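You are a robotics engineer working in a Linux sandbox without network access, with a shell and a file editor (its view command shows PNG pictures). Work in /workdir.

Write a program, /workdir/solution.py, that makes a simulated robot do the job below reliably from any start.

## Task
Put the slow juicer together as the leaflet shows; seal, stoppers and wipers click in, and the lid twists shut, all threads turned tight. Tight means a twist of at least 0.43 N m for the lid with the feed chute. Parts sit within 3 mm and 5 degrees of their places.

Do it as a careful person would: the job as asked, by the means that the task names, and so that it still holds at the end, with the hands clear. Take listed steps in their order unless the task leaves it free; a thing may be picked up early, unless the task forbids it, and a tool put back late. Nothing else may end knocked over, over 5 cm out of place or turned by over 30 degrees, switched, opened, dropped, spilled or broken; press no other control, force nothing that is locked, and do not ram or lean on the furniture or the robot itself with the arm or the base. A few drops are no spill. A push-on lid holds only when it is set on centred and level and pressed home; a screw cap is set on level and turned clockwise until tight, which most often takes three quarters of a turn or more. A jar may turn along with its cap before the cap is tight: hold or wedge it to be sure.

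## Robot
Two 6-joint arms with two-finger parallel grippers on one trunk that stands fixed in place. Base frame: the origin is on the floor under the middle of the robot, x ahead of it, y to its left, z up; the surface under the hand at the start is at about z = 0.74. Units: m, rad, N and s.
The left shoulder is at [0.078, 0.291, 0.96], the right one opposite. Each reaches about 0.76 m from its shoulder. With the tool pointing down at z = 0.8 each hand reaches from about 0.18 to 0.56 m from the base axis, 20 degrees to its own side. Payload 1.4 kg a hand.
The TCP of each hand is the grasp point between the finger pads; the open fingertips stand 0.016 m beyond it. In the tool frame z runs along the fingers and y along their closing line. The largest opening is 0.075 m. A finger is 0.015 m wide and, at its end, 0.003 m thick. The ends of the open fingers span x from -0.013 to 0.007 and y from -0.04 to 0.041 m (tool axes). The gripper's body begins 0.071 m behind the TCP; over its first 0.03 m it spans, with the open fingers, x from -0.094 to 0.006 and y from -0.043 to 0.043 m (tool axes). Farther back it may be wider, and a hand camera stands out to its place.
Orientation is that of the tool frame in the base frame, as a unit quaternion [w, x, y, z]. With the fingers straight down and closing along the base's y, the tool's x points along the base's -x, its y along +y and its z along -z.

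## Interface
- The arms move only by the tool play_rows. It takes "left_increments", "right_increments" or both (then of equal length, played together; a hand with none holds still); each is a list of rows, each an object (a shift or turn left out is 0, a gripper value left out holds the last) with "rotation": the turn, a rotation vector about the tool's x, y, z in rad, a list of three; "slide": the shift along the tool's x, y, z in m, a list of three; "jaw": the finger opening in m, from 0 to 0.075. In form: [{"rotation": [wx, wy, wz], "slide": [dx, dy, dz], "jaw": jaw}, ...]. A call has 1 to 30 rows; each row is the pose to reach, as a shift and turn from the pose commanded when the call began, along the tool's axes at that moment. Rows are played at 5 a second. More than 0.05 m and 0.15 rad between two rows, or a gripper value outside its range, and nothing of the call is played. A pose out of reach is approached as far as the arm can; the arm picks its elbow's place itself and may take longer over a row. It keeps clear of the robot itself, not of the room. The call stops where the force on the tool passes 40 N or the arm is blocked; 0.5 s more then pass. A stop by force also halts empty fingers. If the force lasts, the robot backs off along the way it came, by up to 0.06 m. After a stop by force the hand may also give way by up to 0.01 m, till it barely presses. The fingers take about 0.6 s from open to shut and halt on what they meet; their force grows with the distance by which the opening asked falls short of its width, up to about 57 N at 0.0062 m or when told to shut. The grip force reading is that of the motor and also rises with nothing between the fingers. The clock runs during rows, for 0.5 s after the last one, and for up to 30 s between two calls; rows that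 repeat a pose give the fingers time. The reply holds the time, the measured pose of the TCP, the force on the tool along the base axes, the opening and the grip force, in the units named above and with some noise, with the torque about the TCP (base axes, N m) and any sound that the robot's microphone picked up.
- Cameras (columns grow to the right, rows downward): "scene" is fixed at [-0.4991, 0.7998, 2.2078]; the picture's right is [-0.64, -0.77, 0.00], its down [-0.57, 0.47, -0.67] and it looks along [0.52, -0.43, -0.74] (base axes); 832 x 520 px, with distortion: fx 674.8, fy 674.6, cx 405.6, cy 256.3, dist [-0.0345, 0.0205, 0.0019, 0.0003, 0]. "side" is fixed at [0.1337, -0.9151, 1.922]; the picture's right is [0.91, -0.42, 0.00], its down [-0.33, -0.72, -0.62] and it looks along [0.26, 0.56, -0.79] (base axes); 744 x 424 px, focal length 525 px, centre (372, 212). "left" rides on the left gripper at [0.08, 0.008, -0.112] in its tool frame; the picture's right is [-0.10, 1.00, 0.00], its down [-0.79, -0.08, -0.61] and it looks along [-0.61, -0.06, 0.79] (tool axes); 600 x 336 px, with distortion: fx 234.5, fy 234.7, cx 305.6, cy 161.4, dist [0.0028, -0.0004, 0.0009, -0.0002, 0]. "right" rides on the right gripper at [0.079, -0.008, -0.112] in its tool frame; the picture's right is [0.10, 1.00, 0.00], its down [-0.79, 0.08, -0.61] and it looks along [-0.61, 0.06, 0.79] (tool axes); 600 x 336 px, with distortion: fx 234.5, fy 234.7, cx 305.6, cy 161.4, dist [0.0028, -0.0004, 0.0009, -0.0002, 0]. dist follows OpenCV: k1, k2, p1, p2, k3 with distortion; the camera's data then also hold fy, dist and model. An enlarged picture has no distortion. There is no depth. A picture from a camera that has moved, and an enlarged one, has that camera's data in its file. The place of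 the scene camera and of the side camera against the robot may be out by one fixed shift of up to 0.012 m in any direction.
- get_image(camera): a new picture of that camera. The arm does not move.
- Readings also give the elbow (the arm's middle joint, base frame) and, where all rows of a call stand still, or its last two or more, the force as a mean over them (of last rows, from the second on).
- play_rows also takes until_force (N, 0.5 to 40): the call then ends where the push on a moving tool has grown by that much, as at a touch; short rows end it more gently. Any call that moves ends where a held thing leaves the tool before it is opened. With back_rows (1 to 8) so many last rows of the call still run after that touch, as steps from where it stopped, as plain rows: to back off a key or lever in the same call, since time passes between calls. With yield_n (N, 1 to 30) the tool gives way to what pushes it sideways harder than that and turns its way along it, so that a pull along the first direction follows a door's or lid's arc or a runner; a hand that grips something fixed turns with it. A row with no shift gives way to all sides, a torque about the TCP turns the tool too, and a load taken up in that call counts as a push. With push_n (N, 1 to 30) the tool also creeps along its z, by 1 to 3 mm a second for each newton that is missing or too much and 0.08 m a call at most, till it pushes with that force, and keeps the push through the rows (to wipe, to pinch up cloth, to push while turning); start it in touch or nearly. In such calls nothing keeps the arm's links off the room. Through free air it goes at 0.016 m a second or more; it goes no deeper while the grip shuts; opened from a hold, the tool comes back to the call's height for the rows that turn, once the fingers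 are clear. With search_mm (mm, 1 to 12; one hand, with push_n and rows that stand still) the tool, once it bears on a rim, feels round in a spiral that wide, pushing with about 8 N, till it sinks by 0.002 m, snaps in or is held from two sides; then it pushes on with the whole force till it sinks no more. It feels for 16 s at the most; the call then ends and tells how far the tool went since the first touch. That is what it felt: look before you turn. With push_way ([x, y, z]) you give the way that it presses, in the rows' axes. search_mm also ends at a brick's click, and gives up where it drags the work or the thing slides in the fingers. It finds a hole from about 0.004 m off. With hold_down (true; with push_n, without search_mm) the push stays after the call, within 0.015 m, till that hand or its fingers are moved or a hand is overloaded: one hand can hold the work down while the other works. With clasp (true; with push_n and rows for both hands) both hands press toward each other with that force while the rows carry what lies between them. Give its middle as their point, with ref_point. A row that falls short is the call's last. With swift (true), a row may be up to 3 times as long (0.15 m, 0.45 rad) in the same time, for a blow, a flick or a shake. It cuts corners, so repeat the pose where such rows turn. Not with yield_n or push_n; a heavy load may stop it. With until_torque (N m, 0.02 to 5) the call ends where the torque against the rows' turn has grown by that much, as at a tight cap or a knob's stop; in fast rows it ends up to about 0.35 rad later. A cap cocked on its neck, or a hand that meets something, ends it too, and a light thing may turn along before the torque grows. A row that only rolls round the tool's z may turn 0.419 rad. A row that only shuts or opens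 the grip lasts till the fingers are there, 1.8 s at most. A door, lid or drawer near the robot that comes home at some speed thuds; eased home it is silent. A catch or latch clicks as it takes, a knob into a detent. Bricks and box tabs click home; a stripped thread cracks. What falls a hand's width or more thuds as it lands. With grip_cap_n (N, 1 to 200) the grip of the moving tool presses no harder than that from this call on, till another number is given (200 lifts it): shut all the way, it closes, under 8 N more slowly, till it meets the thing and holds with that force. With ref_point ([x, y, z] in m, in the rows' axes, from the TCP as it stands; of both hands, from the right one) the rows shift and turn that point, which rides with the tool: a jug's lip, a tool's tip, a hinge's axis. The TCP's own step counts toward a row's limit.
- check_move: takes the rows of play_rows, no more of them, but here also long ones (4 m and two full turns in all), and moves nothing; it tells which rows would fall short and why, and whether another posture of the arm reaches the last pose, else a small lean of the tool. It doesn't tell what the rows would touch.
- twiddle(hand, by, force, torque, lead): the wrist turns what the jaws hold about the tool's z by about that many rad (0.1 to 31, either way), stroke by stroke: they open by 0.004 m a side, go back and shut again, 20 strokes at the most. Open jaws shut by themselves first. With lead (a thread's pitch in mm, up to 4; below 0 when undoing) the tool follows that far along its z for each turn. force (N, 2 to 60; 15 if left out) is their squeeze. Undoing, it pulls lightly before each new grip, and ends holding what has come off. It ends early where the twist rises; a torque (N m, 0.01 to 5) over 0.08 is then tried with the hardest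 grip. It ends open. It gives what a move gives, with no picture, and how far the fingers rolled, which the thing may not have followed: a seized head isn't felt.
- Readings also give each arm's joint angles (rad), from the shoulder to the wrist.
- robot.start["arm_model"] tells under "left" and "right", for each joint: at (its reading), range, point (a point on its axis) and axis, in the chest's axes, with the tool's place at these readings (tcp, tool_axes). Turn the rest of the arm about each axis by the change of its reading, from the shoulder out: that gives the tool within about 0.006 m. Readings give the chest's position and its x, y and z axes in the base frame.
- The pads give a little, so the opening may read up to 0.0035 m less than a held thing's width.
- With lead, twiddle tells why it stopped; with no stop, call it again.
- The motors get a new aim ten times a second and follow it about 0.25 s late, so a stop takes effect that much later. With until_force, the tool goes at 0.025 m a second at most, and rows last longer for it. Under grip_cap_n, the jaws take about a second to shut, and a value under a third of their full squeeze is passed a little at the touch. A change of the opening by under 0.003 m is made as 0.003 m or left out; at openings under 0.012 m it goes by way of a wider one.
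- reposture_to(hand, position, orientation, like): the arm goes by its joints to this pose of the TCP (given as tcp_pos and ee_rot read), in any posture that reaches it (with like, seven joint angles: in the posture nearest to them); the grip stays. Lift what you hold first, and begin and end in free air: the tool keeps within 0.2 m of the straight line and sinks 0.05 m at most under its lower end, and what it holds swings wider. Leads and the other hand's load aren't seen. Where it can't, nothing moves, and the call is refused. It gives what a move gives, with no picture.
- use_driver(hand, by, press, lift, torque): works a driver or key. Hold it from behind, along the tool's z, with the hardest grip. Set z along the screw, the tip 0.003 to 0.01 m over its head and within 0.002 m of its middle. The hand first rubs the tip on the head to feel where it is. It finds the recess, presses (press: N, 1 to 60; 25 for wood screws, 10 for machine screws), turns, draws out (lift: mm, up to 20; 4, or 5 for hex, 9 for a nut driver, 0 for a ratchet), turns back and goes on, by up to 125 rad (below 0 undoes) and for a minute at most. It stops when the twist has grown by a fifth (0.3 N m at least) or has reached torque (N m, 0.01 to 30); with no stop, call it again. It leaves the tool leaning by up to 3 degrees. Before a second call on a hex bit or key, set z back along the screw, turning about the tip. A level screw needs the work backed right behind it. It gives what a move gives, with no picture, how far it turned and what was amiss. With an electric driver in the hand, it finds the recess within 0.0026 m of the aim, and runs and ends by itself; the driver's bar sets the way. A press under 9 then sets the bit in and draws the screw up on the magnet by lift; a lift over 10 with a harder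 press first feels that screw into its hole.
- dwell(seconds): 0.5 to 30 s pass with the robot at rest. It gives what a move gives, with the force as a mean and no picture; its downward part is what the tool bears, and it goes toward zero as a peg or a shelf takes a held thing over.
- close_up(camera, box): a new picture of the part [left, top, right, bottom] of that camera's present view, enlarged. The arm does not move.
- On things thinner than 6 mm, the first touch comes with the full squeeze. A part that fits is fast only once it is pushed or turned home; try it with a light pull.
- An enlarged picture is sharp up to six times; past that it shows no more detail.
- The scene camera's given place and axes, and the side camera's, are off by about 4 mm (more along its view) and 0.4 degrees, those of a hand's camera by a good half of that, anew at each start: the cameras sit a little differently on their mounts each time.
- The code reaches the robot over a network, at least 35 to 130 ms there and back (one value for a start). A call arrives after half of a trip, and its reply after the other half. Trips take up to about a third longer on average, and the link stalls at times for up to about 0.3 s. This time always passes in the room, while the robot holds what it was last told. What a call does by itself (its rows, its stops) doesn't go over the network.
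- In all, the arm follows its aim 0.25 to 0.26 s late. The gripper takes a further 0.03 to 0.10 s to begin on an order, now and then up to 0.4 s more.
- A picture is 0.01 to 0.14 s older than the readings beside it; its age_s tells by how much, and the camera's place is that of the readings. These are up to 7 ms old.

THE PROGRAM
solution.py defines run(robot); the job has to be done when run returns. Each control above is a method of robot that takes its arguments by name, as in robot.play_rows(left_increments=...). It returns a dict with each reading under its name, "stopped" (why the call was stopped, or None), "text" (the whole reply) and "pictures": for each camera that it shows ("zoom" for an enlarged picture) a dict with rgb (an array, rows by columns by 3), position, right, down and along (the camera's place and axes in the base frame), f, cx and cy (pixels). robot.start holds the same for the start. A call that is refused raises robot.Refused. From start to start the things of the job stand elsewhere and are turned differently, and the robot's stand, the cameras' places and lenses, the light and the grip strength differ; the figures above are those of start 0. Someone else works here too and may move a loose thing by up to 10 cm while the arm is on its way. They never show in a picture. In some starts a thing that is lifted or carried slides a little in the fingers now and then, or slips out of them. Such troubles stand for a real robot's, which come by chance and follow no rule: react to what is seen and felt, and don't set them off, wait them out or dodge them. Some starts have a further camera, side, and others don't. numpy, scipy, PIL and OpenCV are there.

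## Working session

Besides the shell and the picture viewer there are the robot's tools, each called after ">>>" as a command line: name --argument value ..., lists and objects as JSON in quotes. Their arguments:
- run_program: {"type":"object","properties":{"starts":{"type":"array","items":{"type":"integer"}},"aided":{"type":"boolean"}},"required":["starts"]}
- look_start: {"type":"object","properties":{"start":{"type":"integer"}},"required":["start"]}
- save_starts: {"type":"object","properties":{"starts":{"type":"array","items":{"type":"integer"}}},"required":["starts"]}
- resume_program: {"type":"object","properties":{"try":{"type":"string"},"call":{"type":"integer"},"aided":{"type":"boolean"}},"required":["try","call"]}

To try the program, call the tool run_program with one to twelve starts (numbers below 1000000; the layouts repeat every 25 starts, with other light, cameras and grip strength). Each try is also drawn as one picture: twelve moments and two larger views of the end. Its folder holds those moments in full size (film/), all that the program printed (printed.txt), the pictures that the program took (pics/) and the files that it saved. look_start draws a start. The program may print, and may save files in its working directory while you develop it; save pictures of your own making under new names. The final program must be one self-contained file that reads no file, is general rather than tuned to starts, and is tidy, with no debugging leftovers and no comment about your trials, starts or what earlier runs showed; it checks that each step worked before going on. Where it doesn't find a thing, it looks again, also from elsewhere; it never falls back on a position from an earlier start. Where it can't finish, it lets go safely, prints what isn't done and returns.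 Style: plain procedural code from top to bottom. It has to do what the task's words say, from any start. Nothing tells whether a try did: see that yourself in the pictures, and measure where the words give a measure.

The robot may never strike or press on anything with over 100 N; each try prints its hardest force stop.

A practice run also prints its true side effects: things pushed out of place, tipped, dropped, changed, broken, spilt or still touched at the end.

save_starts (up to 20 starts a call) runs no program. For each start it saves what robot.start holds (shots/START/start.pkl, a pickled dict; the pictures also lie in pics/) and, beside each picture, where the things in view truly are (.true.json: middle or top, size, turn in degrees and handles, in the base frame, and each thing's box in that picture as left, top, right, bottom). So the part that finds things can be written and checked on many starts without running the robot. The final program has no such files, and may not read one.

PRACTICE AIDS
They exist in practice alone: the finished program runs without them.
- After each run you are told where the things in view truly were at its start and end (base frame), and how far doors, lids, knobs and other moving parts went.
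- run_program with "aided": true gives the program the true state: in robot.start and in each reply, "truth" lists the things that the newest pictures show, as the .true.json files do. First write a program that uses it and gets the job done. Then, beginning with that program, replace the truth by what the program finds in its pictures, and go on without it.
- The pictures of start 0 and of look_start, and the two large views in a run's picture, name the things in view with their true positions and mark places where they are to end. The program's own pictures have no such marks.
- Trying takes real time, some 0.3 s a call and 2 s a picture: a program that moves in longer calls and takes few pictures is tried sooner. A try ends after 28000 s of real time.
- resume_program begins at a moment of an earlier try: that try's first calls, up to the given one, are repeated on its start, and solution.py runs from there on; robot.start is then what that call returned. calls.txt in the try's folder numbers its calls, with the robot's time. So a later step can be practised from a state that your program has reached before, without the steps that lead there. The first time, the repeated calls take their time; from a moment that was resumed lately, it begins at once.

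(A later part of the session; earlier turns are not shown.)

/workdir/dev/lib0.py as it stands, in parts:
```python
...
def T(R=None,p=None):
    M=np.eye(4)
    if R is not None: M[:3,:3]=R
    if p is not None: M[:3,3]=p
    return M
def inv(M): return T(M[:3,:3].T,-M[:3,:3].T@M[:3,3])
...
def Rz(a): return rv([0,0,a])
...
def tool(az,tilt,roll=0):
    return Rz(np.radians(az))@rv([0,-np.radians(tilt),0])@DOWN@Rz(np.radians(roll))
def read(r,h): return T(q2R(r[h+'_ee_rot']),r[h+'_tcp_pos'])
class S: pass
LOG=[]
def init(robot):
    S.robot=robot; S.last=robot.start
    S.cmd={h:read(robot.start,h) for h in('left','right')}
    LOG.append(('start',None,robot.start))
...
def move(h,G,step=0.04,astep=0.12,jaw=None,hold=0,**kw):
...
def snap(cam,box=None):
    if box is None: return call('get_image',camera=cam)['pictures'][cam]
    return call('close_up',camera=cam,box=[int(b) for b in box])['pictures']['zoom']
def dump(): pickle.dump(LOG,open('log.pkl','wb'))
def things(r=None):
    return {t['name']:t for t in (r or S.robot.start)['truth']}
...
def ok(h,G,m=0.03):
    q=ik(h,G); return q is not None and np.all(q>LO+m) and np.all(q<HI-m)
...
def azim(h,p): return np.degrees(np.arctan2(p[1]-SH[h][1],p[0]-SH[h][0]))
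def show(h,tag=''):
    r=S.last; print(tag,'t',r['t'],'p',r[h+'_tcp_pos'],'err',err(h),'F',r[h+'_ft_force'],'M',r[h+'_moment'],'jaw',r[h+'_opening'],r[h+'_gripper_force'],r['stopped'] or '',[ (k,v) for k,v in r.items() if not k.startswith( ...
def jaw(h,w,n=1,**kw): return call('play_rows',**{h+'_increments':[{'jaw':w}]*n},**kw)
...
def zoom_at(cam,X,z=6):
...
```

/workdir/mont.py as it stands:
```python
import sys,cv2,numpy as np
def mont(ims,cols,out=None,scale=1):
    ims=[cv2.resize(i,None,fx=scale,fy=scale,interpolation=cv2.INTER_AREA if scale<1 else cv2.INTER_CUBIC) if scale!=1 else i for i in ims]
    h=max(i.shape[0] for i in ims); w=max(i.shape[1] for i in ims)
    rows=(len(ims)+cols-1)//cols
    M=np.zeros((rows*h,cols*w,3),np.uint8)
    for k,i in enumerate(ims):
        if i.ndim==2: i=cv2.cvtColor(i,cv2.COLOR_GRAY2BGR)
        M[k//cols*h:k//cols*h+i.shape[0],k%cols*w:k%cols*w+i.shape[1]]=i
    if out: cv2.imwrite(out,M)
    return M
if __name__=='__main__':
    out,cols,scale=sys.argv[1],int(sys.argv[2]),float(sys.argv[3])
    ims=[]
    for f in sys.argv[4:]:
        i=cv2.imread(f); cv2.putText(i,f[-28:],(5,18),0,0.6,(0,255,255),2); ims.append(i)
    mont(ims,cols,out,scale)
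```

```bash
cd /workdir; d=$(ls -d runs/* | tail -1); cut -c1-260 $d/printed.txt; python3 mont.py v/a.png 3 0.7 $(ls $d/pics/0*.png | grep -v 000_ | head -9)
```

```text
 t 4.1 p [0.3801, -0.105, 0.9908] err [-1.9 -3.   0.8 -0.1  0.3 -0.7] F [-4.6, -3.3, -3.3] M [-0.03, 0.02, -0.06] jaw 0.04 0.0  
 t 5.3 p [0.3831, -0.1023, 0.9431] err [ 1.1 -0.3  3.1  0.1 -0.1 -0.6] F [3.5, 0.8, 1.8] M [0.0, 0.06, -0.01] jaw 0.04 0.1  
 t 7.2 p [0.3828, -0.1022, 0.9178] err [ 0.8 -0.2  5.8  0.3 -0.5 -0.6] F [0.3, 0.2, 2.2] M [-0.02, 0.07, -0.01] jaw 0.04 0.1  
 t 8.3 p [0.382, -0.1015, 0.9161] err [ 0.   0.5  4.1  0.6 -0.3 -0.2] F [-0.1, 0.0, 1.9] M [-0.18, 0.05, 0.04] jaw 0.0101 50.6  
 t 10.4 p [0.382, -0.1017, 0.9163] err [ 0.   0.3 -1.7  0.5 -0.3 -0.1] F [-3.4, -2.0, -1.1] M [0.0, -0.08, 0.08] jaw 0.0101 50.9  
{'name': 'juicer motor base', 'centre': [0.382, -0.102, 0.827], 'size': [0.35, 0.146, 0.175], 'yaw': 4.0, 'tilt': 0, 'foot_top_z': [0.74, 0.915]}
 t 12.0 p [0.3819, -0.1018, 0.9166] err [-0.1  0.2 -7.4  0.3 -0.1  0.1] F [-5.3, -4.0, -6.2] M [0.04, -0.15, 0.08] jaw 0.0101 51.7  
{'name': 'juicer motor base', 'centre': [0.382, -0.102, 0.827], 'size': [0.35, 0.146, 0.175], 'yaw': 4.0, 'tilt': 0, 'foot_top_z': [0.74, 0.915]}
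 t 13.7 p [0.3812, -0.1023, 0.917] err [ -0.8  -0.3 -13.    0.1   0.1   0.3] F [-5.8, -4.8, -9.2] M [0.1, -0.26, 0.14] jaw 0.0101 50.6  
{'name': 'juicer motor base', 'centre': [0.382, -0.102, 0.827], 'size': [0.35, 0.146, 0.175], 'yaw': 4.0, 'tilt': 0, 'foot_top_z': [0.74, 0.915]}
 t 15.5 p [0.3815, -0.1025, 0.9173] err [ -0.5  -0.5 -18.7  -0.5   0.9   0.6] F [-4.4, -3.2, -10.5] M [0.13, -0.26, 0.14] jaw 0.0101 50.8  
{'name': 'juicer motor base', 'centre': [0.382, -0.102, 0.827], 'size': [0.35, 0.146, 0.175], 'yaw': 4.0, 'tilt': 0, 'foot_top_z': [0.74, 0.915]}
 t 17.1 p [0.381, -0.1028, 0.9175] err [ -1.   -0.8 -24.5  -0.6   1.1   0.7] F [-6.6, -4.5, -14.3] M [0.2, -0.31, 0.14] jaw 0.0101 50.8  
{'name': 'juicer motor base', 'centre': [0.382, -0.102, 0.827], 'size': [0.35, 0.146, 0.175], 'yaw': 4.0, 'tilt': 0, 'foot_top_z': [0.74, 0.915]}
 t 18.7 p [0.381, -0.1029, 0.9178] err [ -1.   -0.9 -30.2  -0.9   1.4   0.7] F [-7.3, -4.5, -17.3] M [0.19, -0.3, 0.14] jaw 0.0101 51.3  
{'name': 'juicer motor base', 'centre': [0.382, -0.102, 0.827], 'size': [0.35, 0.146, 0.175], 'yaw': 4.0, 'tilt': 0, 'foot_top_z': [0.74, 0.915]}
 t 21.1 p [0.3797, -0.1018, 0.9185] err [ 12.7   0.2 -29.5  -1.1   0.5   2.7] F [9.1, 1.8, -10.6] M [0.21, 0.28, 0.47] jaw 0.0106 51.0  
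{'name': 'juicer motor base', 'centre': [0.382, -0.102, 0.827], 'size': [0.35, 0.146, 0.175], 'yaw': 4.0, 'tilt': 0, 'foot_top_z': [0.74, 0.915]}
 t 23.3 p [0.3723, -0.1033, 0.9197] err [ 20.3  -1.3 -28.3  -1.1  -1.4   1. ] F [9.3, 1.4, -12.0] M [0.39, 0.12, 0.33] jaw 0.0112 50.8  
{'name': 'juicer motor base', 'centre': [0.376, -0.106, 0.828], 'size': [0.35, 0.146, 0.175], 'yaw': 1.0, 'tilt': 1, 'foot_top_z': [0.74, 0.917]}
 t 25.3 p [0.3585, -0.1049, 0.9202] err [ 21.5  -2.9 -27.8  -1.5  -1.2   0.2] F [10.5, 0.4, -12.4] M [0.37, 0.07, 0.28] jaw 0.0115 51.1  
{'name': 'juicer motor base', 'centre': [0.362, -0.108, 0.829], 'size': [0.35, 0.146, 0.175], 'yaw': -4.0, 'tilt': 1, 'foot_top_z': [0.74, 0.918]}
 t 27.5 p [0.3423, -0.1051, 0.9207] err [ 20.3  -3.1 -27.3  -2.   -1.3  -0.1] F [8.8, 0.1, -12.3] M [0.4, -0.04, 0.2] jaw 0.0115 51.2  
{'name': 'juicer motor base', 'centre': [0.346, -0.109, 0.829], 'size': [0.35, 0.146, 0.175], 'yaw': -8.0, 'tilt': 1, 'foot_top_z': [0.74, 0.918]}
```

View /workdir/v/a.png

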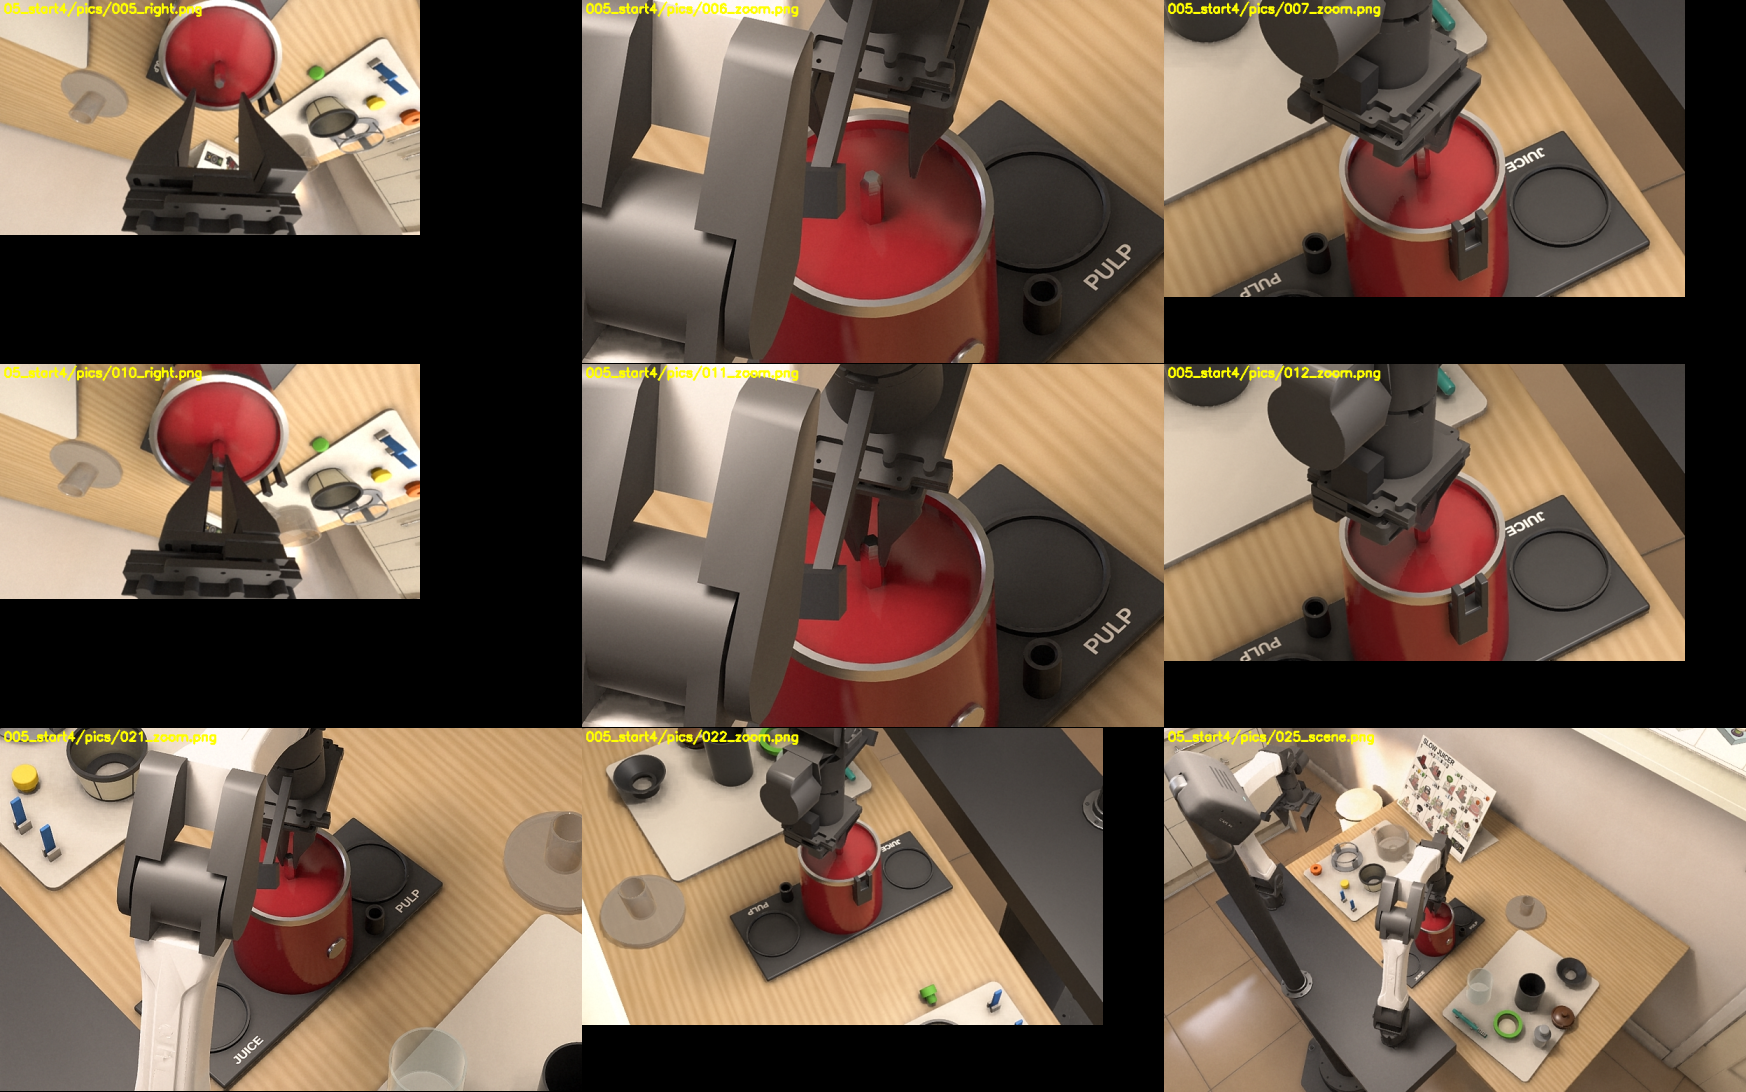

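```bash
cd /workdir; cat > dev/e1.py <<'EOF'
def run(robot):
    init(robot); h='right'
    b=np.array(things()['juicer motor base']['centre']); az=azim(h,b)
    move('left',T(tool(20,0),[0.25,0.4,1.0]))
    R=tool(az,10)
    move(h,T(R,[b[0],b[1],0.99]),jaw=0.04)
    move(h,T(R,[b[0],b[1],0.906]),step=0.01)
    jaw(h,0.0)
    move(h,T(R,[b[0],b[1],0.948]),step=0.005)
    for k in range(1,7):
        move(h,T(Rz(-0.22*k)@R,[b[0]+0.008*k,b[1]+0.018*k,0.948]),step=0.005,hold=3); show(h); snap('scene'); t=things(LOG[-1][2])['juicer motor base']; print(t['centre'],t['yaw'],t['tilt'])
    G=read(S.last,h); move(h,G,step=0.005)
    jaw(h,0.04)
    move(h,T(G[:3,:3],G[:3,3]+[0,0,0.06]))
    dump()
EOF
cat dev/lib0.py dev/e1.py > solution.py
```

```text
(no output)
```

>>> run_program --starts '[4]' --aided true

```text
start 4: the program ran to its end; ended at 26 s after 20 calls; force stops 1, the hardest at 40 N; side effects: juicer base is still touched; picture: runs/006_start4/film.png
truly, at the start (base frame, m): juicer motor base middle [0.382, -0.102, 0.827], turned 4.0 degrees; juice beaker middle [0.348, -0.34, 0.795], turned 123.0 degrees; foam sieve middle [0.333, -0.471, 0.762], turned -84.0 degrees; pulp cup middle [0.439, -0.455, 0.8], turned 102.0 degrees; cleaning brush middle [0.258, -0.39, 0.765], turned 6.0 degrees; juicing drum middle [0.542, 0.295, 0.786], turned -89.0 degrees; wiper frame middle [0.379, 0.377, 0.77], turned -89.0 degrees; steel strainer middle [0.383, 0.217, 0.777], turned -89.0 degrees; auger middle [0.467, -0.566, 0.773], turned 179.0 degrees; feed funnel middle [0.596, -0.492, 0.766], turned -75.0 degrees; food pusher middle [0.367, -0.563, 0.797], turned -84.0 degrees; shaft seal middle [0.264, 0.405, 0.76], turned -89.0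 degrees; juice stopper middle [0.338, 0.113, 0.751], turned 167.0 degrees; pulp stopper middle [0.299, 0.276, 0.761], turned 39.0 degrees; silicone wiper middle [0.259, 0.229, 0.775], turned -89.0 degrees; silicone wiper middle [0.261, 0.174, 0.775], turned -89.0 degrees
truly, at the end (base frame, m): juicer motor base middle [0.411, -0.052, 0.827], turned 1.0 degrees; juice beaker middle [0.348, -0.34, 0.795], turned 123.0 degrees; foam sieve middle [0.333, -0.471, 0.762], turned -84.0 degrees; pulp cup middle [0.439, -0.455, 0.8], turned 102.0 degrees; cleaning brush middle [0.258, -0.39, 0.765], turned 6.0 degrees; juicing drum middle [0.542, 0.295, 0.786], turned -89.0 degrees; wiper frame middle [0.379, 0.377, 0.77], turned -89.0 degrees; steel strainer middle [0.383, 0.217, 0.777], turned -89.0 degrees; auger middle [0.467, -0.566, 0.773], turned 179.0 degrees; feed funnel middle [0.596, -0.492, 0.766], turned -75.0 degrees; food pusher middle [0.367, -0.563, 0.797], turned -84.0 degrees; shaft seal middle [0.264, 0.405, 0.76], turned -89.0 degrees; juice stopper middle [0.338, 0.113, 0.751], turned 167.0 degrees; pulp stopper middle [0.299, 0.276, 0.761], turned 39.0 degrees; silicone wiper middle [0.259, 0.229, 0.775], turned -89.0 degrees; silicone wiper middle [0.261, 0.174, 0.775], turned -89.0 degrees
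 t 12.0 p [0.3818, -0.0969, 0.915] err [ -8.2 -12.9 -33.   -3.1   4.4   2.8] F [-4.8, -5.8, -15.8] M [0.21, 0.05, 0.44] jaw 0.0112 50.7  
[0.382, -0.1, 0.829] 4.0 1
 t 14.2 p [0.3822, -0.0852, 0.9178] err [-15.8 -19.2 -30.2  -5.2   5.9   1.7] F [-5.4, -7.3, -14.4] M [0.17, 0.08, 0.27] jaw 0.0118 51.3  
[0.381, -0.094, 0.832] 3.0 5
 t 16.4 p [0.3829, -0.0736, 0.92] err [-23.1 -25.6 -28.   -6.8   7.6   1.3] F [-9.9, -9.0, -12.4] M [0.1, -0.09, 0.1] jaw 0.0115 51.1  
[0.381, -0.088, 0.835] 3.0 8
 t 18.6 p [0.3918, -0.0551, 0.9218] err [-22.2 -25.1 -26.2  -6.6   7.5   0.2] F [-8.8, -7.6, -12.4] M [0.16, -0.07, -0.09] jaw 0.0109 51.2  
[0.39, -0.071, 0.836] 3.0 10
 t 20.8 p [0.4077, -0.0302, 0.9228] err [-14.3 -18.2 -25.2  -5.4   5.5   2.3] F [-9.1, -8.3, -10.5] M [0.4, -0.38, 0.06] jaw 0.0104 50.7  
[0.405, -0.045, 0.836] 2.0 10
STOP stopped in row 3 (right hand): the force on the tool passed its limit at 40 N (the readings are from after the stop); the commanded pose is now the measured one
 t 22.1 p [0.4125, -0.0269, 0.9209] err [0. 0. 0. 0. 0. 0.] F [2.3, 0.2, 1.1] M [0.71, -0.75, 0.12] jaw 0.0104 51.2 stopped in row 3 (right hand): the force on the tool passed its limit at 40 N (the readings are from after the stop); the commanded pose is now the measured one [('right hand out of reach, approached as far as the arm can', 'row 3 (row 3: joint 4 at its end (1 is at the shoulder); short by 0.007 m and 0.052 rad)'), ('stops so far', '1, the hardest at 40 N'), ('stopped in row 3 (right hand)', 'the force on the tool passed its limit at 40 N (the readings are from after the stop); the commanded pose is now the measured one')]
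[0.41, -0.038, 0.835] 1.0 8
```

```bash
cd /workdir
cat >> dev/lib0.py <<'EOF'
def mount(h):
    p=S.robot.start['pictures'][h]
    return inv(read(S.robot.start,h))@T(np.array([p['right'],p['down'],p['along']]).T,p['position'])
def view_pose(h,X,d,tilt,daz=0,up=18):
    C=mount(h); R=tool(azim(h,X)+daz,tilt); Rc=R@C[:3,:3]
    ray=Rc@[0,-np.sin(np.radians(up)),np.cos(np.radians(up))]
    return T(R,np.array(X)-d*ray-R@C[:3,3])
def hop(h,G,z=0.96):
    A=S.cmd[h].copy(); B=G.copy(); A[2,3]=max(A[2,3],z); B[2,3]=max(B[2,3],z)
    for P in (A,B):
        if P[2,3]>(S.cmd[h] if P is A else G)[2,3]+1e-4 and ok(h,P): move(h,P)
    return move(h,G)
EOF
cat > dev/e1.py <<'EOF'
def run(robot):
    init(robot); out=[]
    move('left',T(tool(70,0),[0.15,0.55,1.0])); move('right',T(tool(-70,0),[0.15,-0.55,1.0]))
    tr=robot.start['truth']; seen={(t['name'],tuple(t['centre'])):t for t in tr}
    for c in('scene','side'):
        snap(c)
        for t in LOG[-1][2]['truth']: seen[(t['name'],tuple(t['centre']))]=t
    tr=list(seen.values()); f=[t for t in tr if t['name']=='pulp cup'][0]['centre']
    tr.append(dict(name='lid',centre=LID,size=[0.13,0.13,0.07],yaw=0,tilt=0))
    for t in tr:
        for c in('scene','side'):
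            p=zoom_at(c,t['centre'],6 if t['size'][0]<0.3 else 3); out.append((t,c,p,None))
    for h in('left','right'):
        for t in sorted(tr,key=lambda t:abs(t['centre'][1])):
            X=np.array(t['centre'])
            if (X[1]>0)!=(h=='left') and t['size'][0]<0.3: continue
            s=max(t['size'])
            for tilt,daz,up in((0,0,27),(20,-45,18),(40,0,12),(25,45,18)):
                for d in (0.19,0.22,0.26,0.3,0.35):
                    G=view_pose(h,X,d,tilt,daz,up)
                    cam=(G@mount(h))[:3,3]
                    if ok(h,G,0.05) and G[2,3]>(0.95 if abs(G[1,3])<0.2 else 0.885) and cam[2]>(0.97 if cam[0]<0.2 or abs(cam[1])<0.2 else 0.9) and d>s*1.0: break
                else: continue
                r=hop(h,G)
                z=np.clip(336/(234*s/d*1.25+45),1.2,6)
                p=zoom_at(h,X,z); out.append((t,h,p,{k:v for k,v in r.items() if k!='pictures'}))
        hop(h,T(tool(70 if h=='left' else -70,0),[0.15,0.55 if h=='left' else -0.55,1.0]))
    pickle.dump((robot.start,out),open('views.pkl','wb'))
EOF
python3 - <<'EOF'
import cv2
exec(open('/workdir/dev/lib0.py').read())
d=pickle.load(open('/workdir/shots/13/start.pkl','rb'))
cv2.imwrite('/workdir/v/a.png',d['pictures']['side']['rgb'][...,::-1])
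EOF
```

```text
(no output)
```

View /workdir/v/a.png

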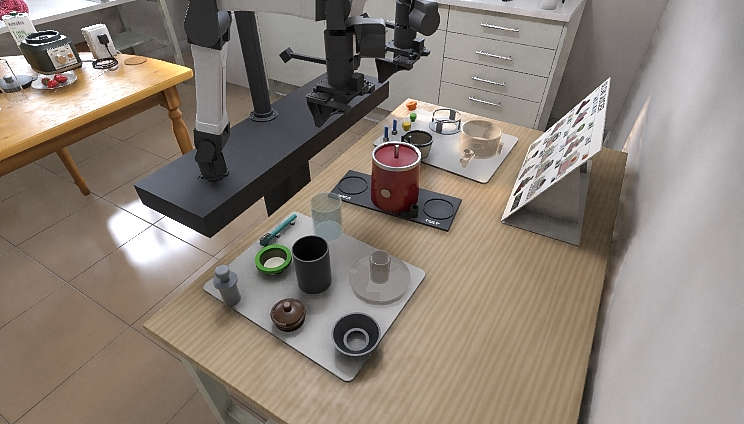

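```bash
cd /workdir; cat >> dev/lib0.py <<'EOF'
def ray(p,u,v): return p['along']+p['right']*(u-p['cx'])/p['f']+p['down']*(v-p['cy'])/p['f']
def on_z(p,u,v,z):
    d=ray(p,u,v); return p['position']+d*(z-p['position'][2])/d[2]
EOF
L=$(python3 - <<'EOF'
exec(open('/workdir/dev/lib0.py').read())
d=pickle.load(open('/workdir/shots/13/start.pkl','rb'))
p=on_z(d['pictures']['side'],379,278,0.763); print([round(float(p[0]),3),round(float(p[1]),3),0.78])
EOF
); echo $L; (echo "LID=$L"; cat dev/lib0.py dev/e1.py) > solution.py
```

```text
[0.534, -0.303, 0.78]
```

>>> run_program --starts '[13]' --aided true

```text
start 13: the program ran to its end; ended at 217 s after 218 calls; force stops 0; side effects: none; picture: runs/007_start13/film.png
truly, at the start (base frame, m): juicer motor base middle [0.434, -0.029, 0.827], turned 6.0 degrees; juice beaker middle [0.354, -0.236, 0.795], turned 90.0 degrees; foam sieve middle [0.315, -0.394, 0.762], turned -92.0 degrees; pulp cup middle [0.421, -0.383, 0.8], turned -92.0 degrees; cleaning brush middle [0.253, -0.304, 0.765], turned -2.0 degrees; juicing drum middle [0.559, 0.32, 0.786], turned -93.0 degrees; wiper frame middle [0.403, 0.414, 0.77], turned -93.0 degrees; steel strainer middle [0.391, 0.206, 0.777], turned 179.0 degrees; auger middle [0.436, -0.489, 0.773], turned -92.0 degrees; feed funnel middle [0.582, -0.467, 0.766], turned -60.0 degrees; food pusher middle [0.3, -0.514, 0.797], turned 75.0 degrees; shaft seal middle [0.238, 0.481, 0.757], turned -160.0 degrees; juice stopper middle [0.287, 0.39, 0.761], turned -93.0 degrees; pulp stopper middle [0.295, 0.322, 0.761], turned -114.0 degrees; silicone wiper middle [0.272, 0.276, 0.775], turned -93.0 degrees; silicone wiper middle [0.269, 0.221, 0.775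], turned -93.0 degrees
truly, at the end (base frame, m): juicer motor base middle [0.434, -0.029, 0.827], turned 6.0 degrees; juice beaker middle [0.354, -0.236, 0.795], turned 90.0 degrees; foam sieve middle [0.315, -0.394, 0.762], turned -92.0 degrees; pulp cup middle [0.421, -0.383, 0.8], turned -92.0 degrees; cleaning brush middle [0.253, -0.304, 0.765], turned -2.0 degrees; juicing drum middle [0.559, 0.32, 0.786], turned -93.0 degrees; wiper frame middle [0.403, 0.414, 0.77], turned -93.0 degrees; steel strainer middle [0.391, 0.206, 0.777], turned 179.0 degrees; auger middle [0.436, -0.489, 0.773], turned -92.0 degrees; feed funnel middle [0.582, -0.467, 0.766], turned -60.0 degrees; food pusher middle [0.3, -0.514, 0.797], turned 75.0 degrees; shaft seal middle [0.238, 0.481, 0.757], turned -160.0 degrees; juice stopper middle [0.287, 0.39, 0.761], turned -93.0 degrees; pulp stopper middle [0.295, 0.322, 0.761], turned -114.0 degrees; silicone wiper middle [0.272, 0.276, 0.775], turned -93.0 degrees; silicone wiper middle [0.269, 0.221, 0.775], turned -93.0 degrees
```

```bash
cd /workdir; d=$(ls -d runs/* | tail -1); cp $d/views.pkl dev/views13.pkl; cat > dev/showv.py <<'EOF'
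import pickle,sys,cv2
sys.path.insert(0,'/workdir')
from mont import mont
st,V=pickle.load(open(sys.argv[1],'rb'))
ims=[]
for i,(t,c,p,r) in enumerate(V):
    if any(n in t['name'] for n in sys.argv[4:]):
        im=p['rgb'][...,::-1].copy()
        if r is not None: im=im[::-1,::-1].copy()
        else:
            h,w=im.shape[:2]; im=im[h//2-168:h//2+168,w//2-300:w//2+300].copy()
        im=im[:,70:530].copy()
        cv2.putText(im,f'{i} {c}',(5,18),0,0.6,(0,255,255),2); ims.append(im)
mont(ims,int(sys.argv[2]),'/workdir/v/a.png',float(sys.argv[3]))
EOF
python3 dev/showv.py dev/views13.pkl 4 1 drum frame
```

```text
(no output)
```

View /workdir/v/a.png

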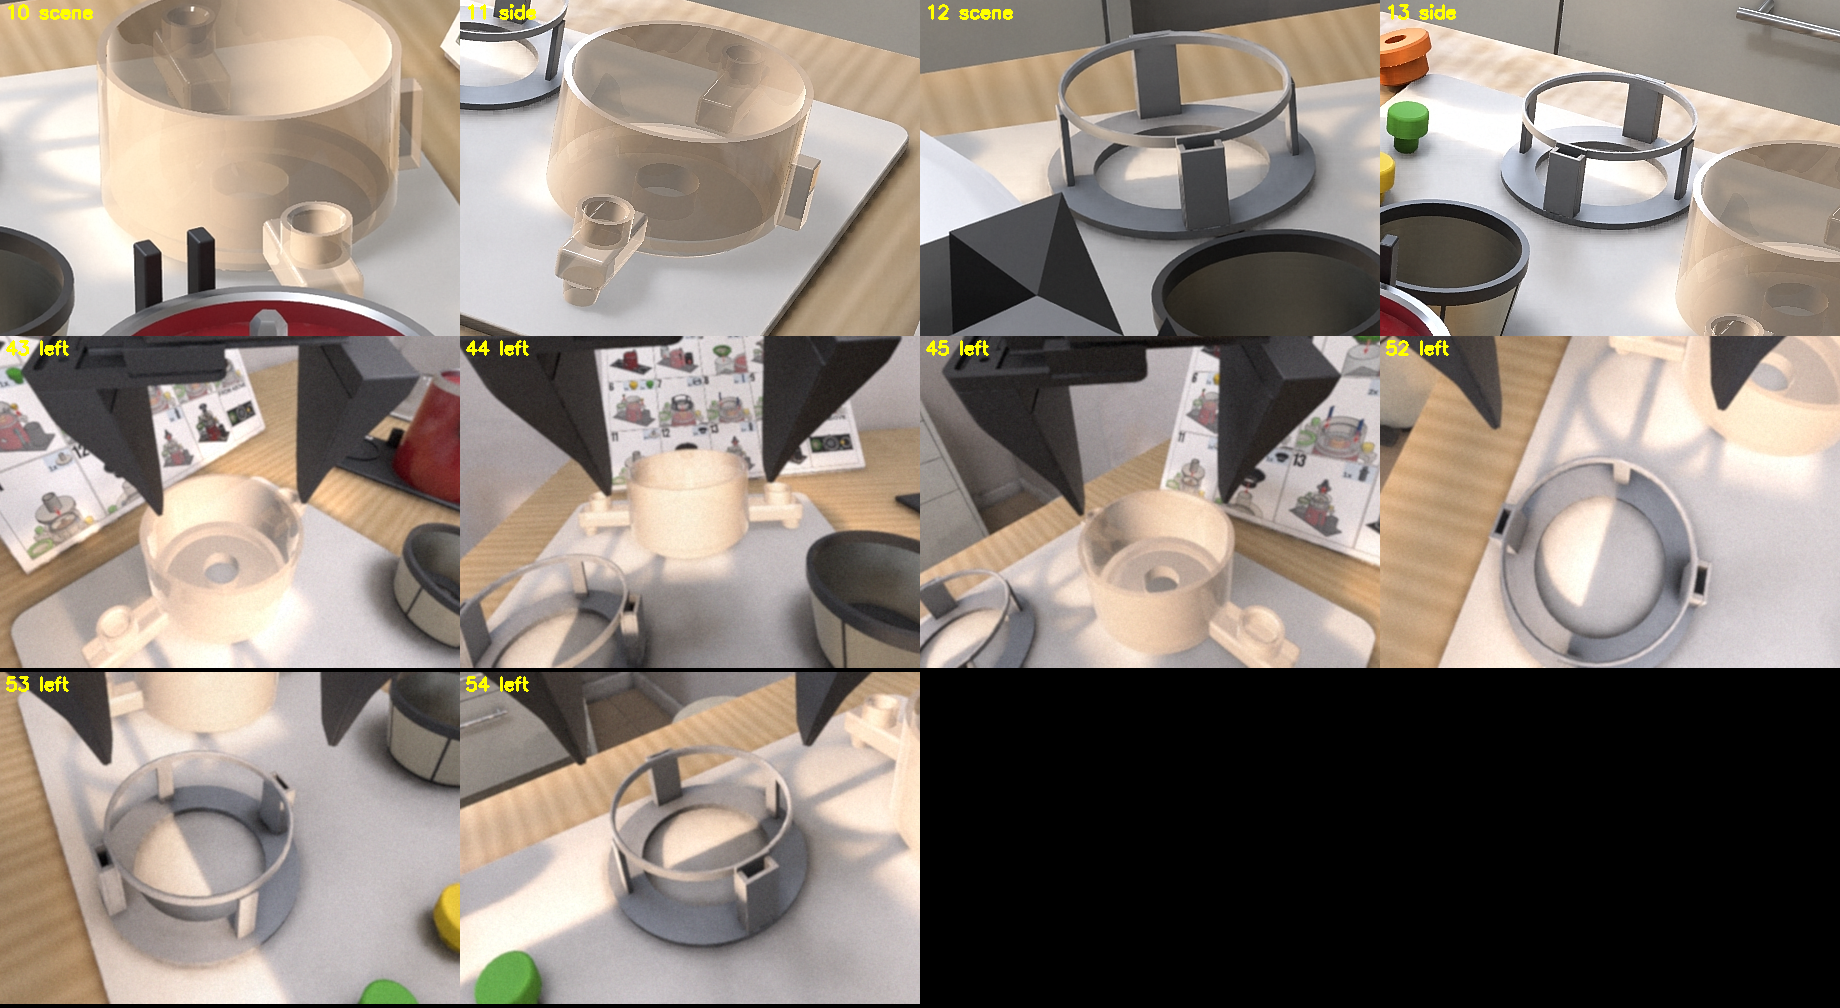

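```bash
cd /workdir; python3 dev/showv.py dev/views13.pkl 6 0.7 seal stopper silicone strainer; cp v/a.png v/b.png;  python3 dev/showv.py dev/views13.pkl 6 0.7 auger lid funnel pusher sieve brush
```

```text
(no output)
```

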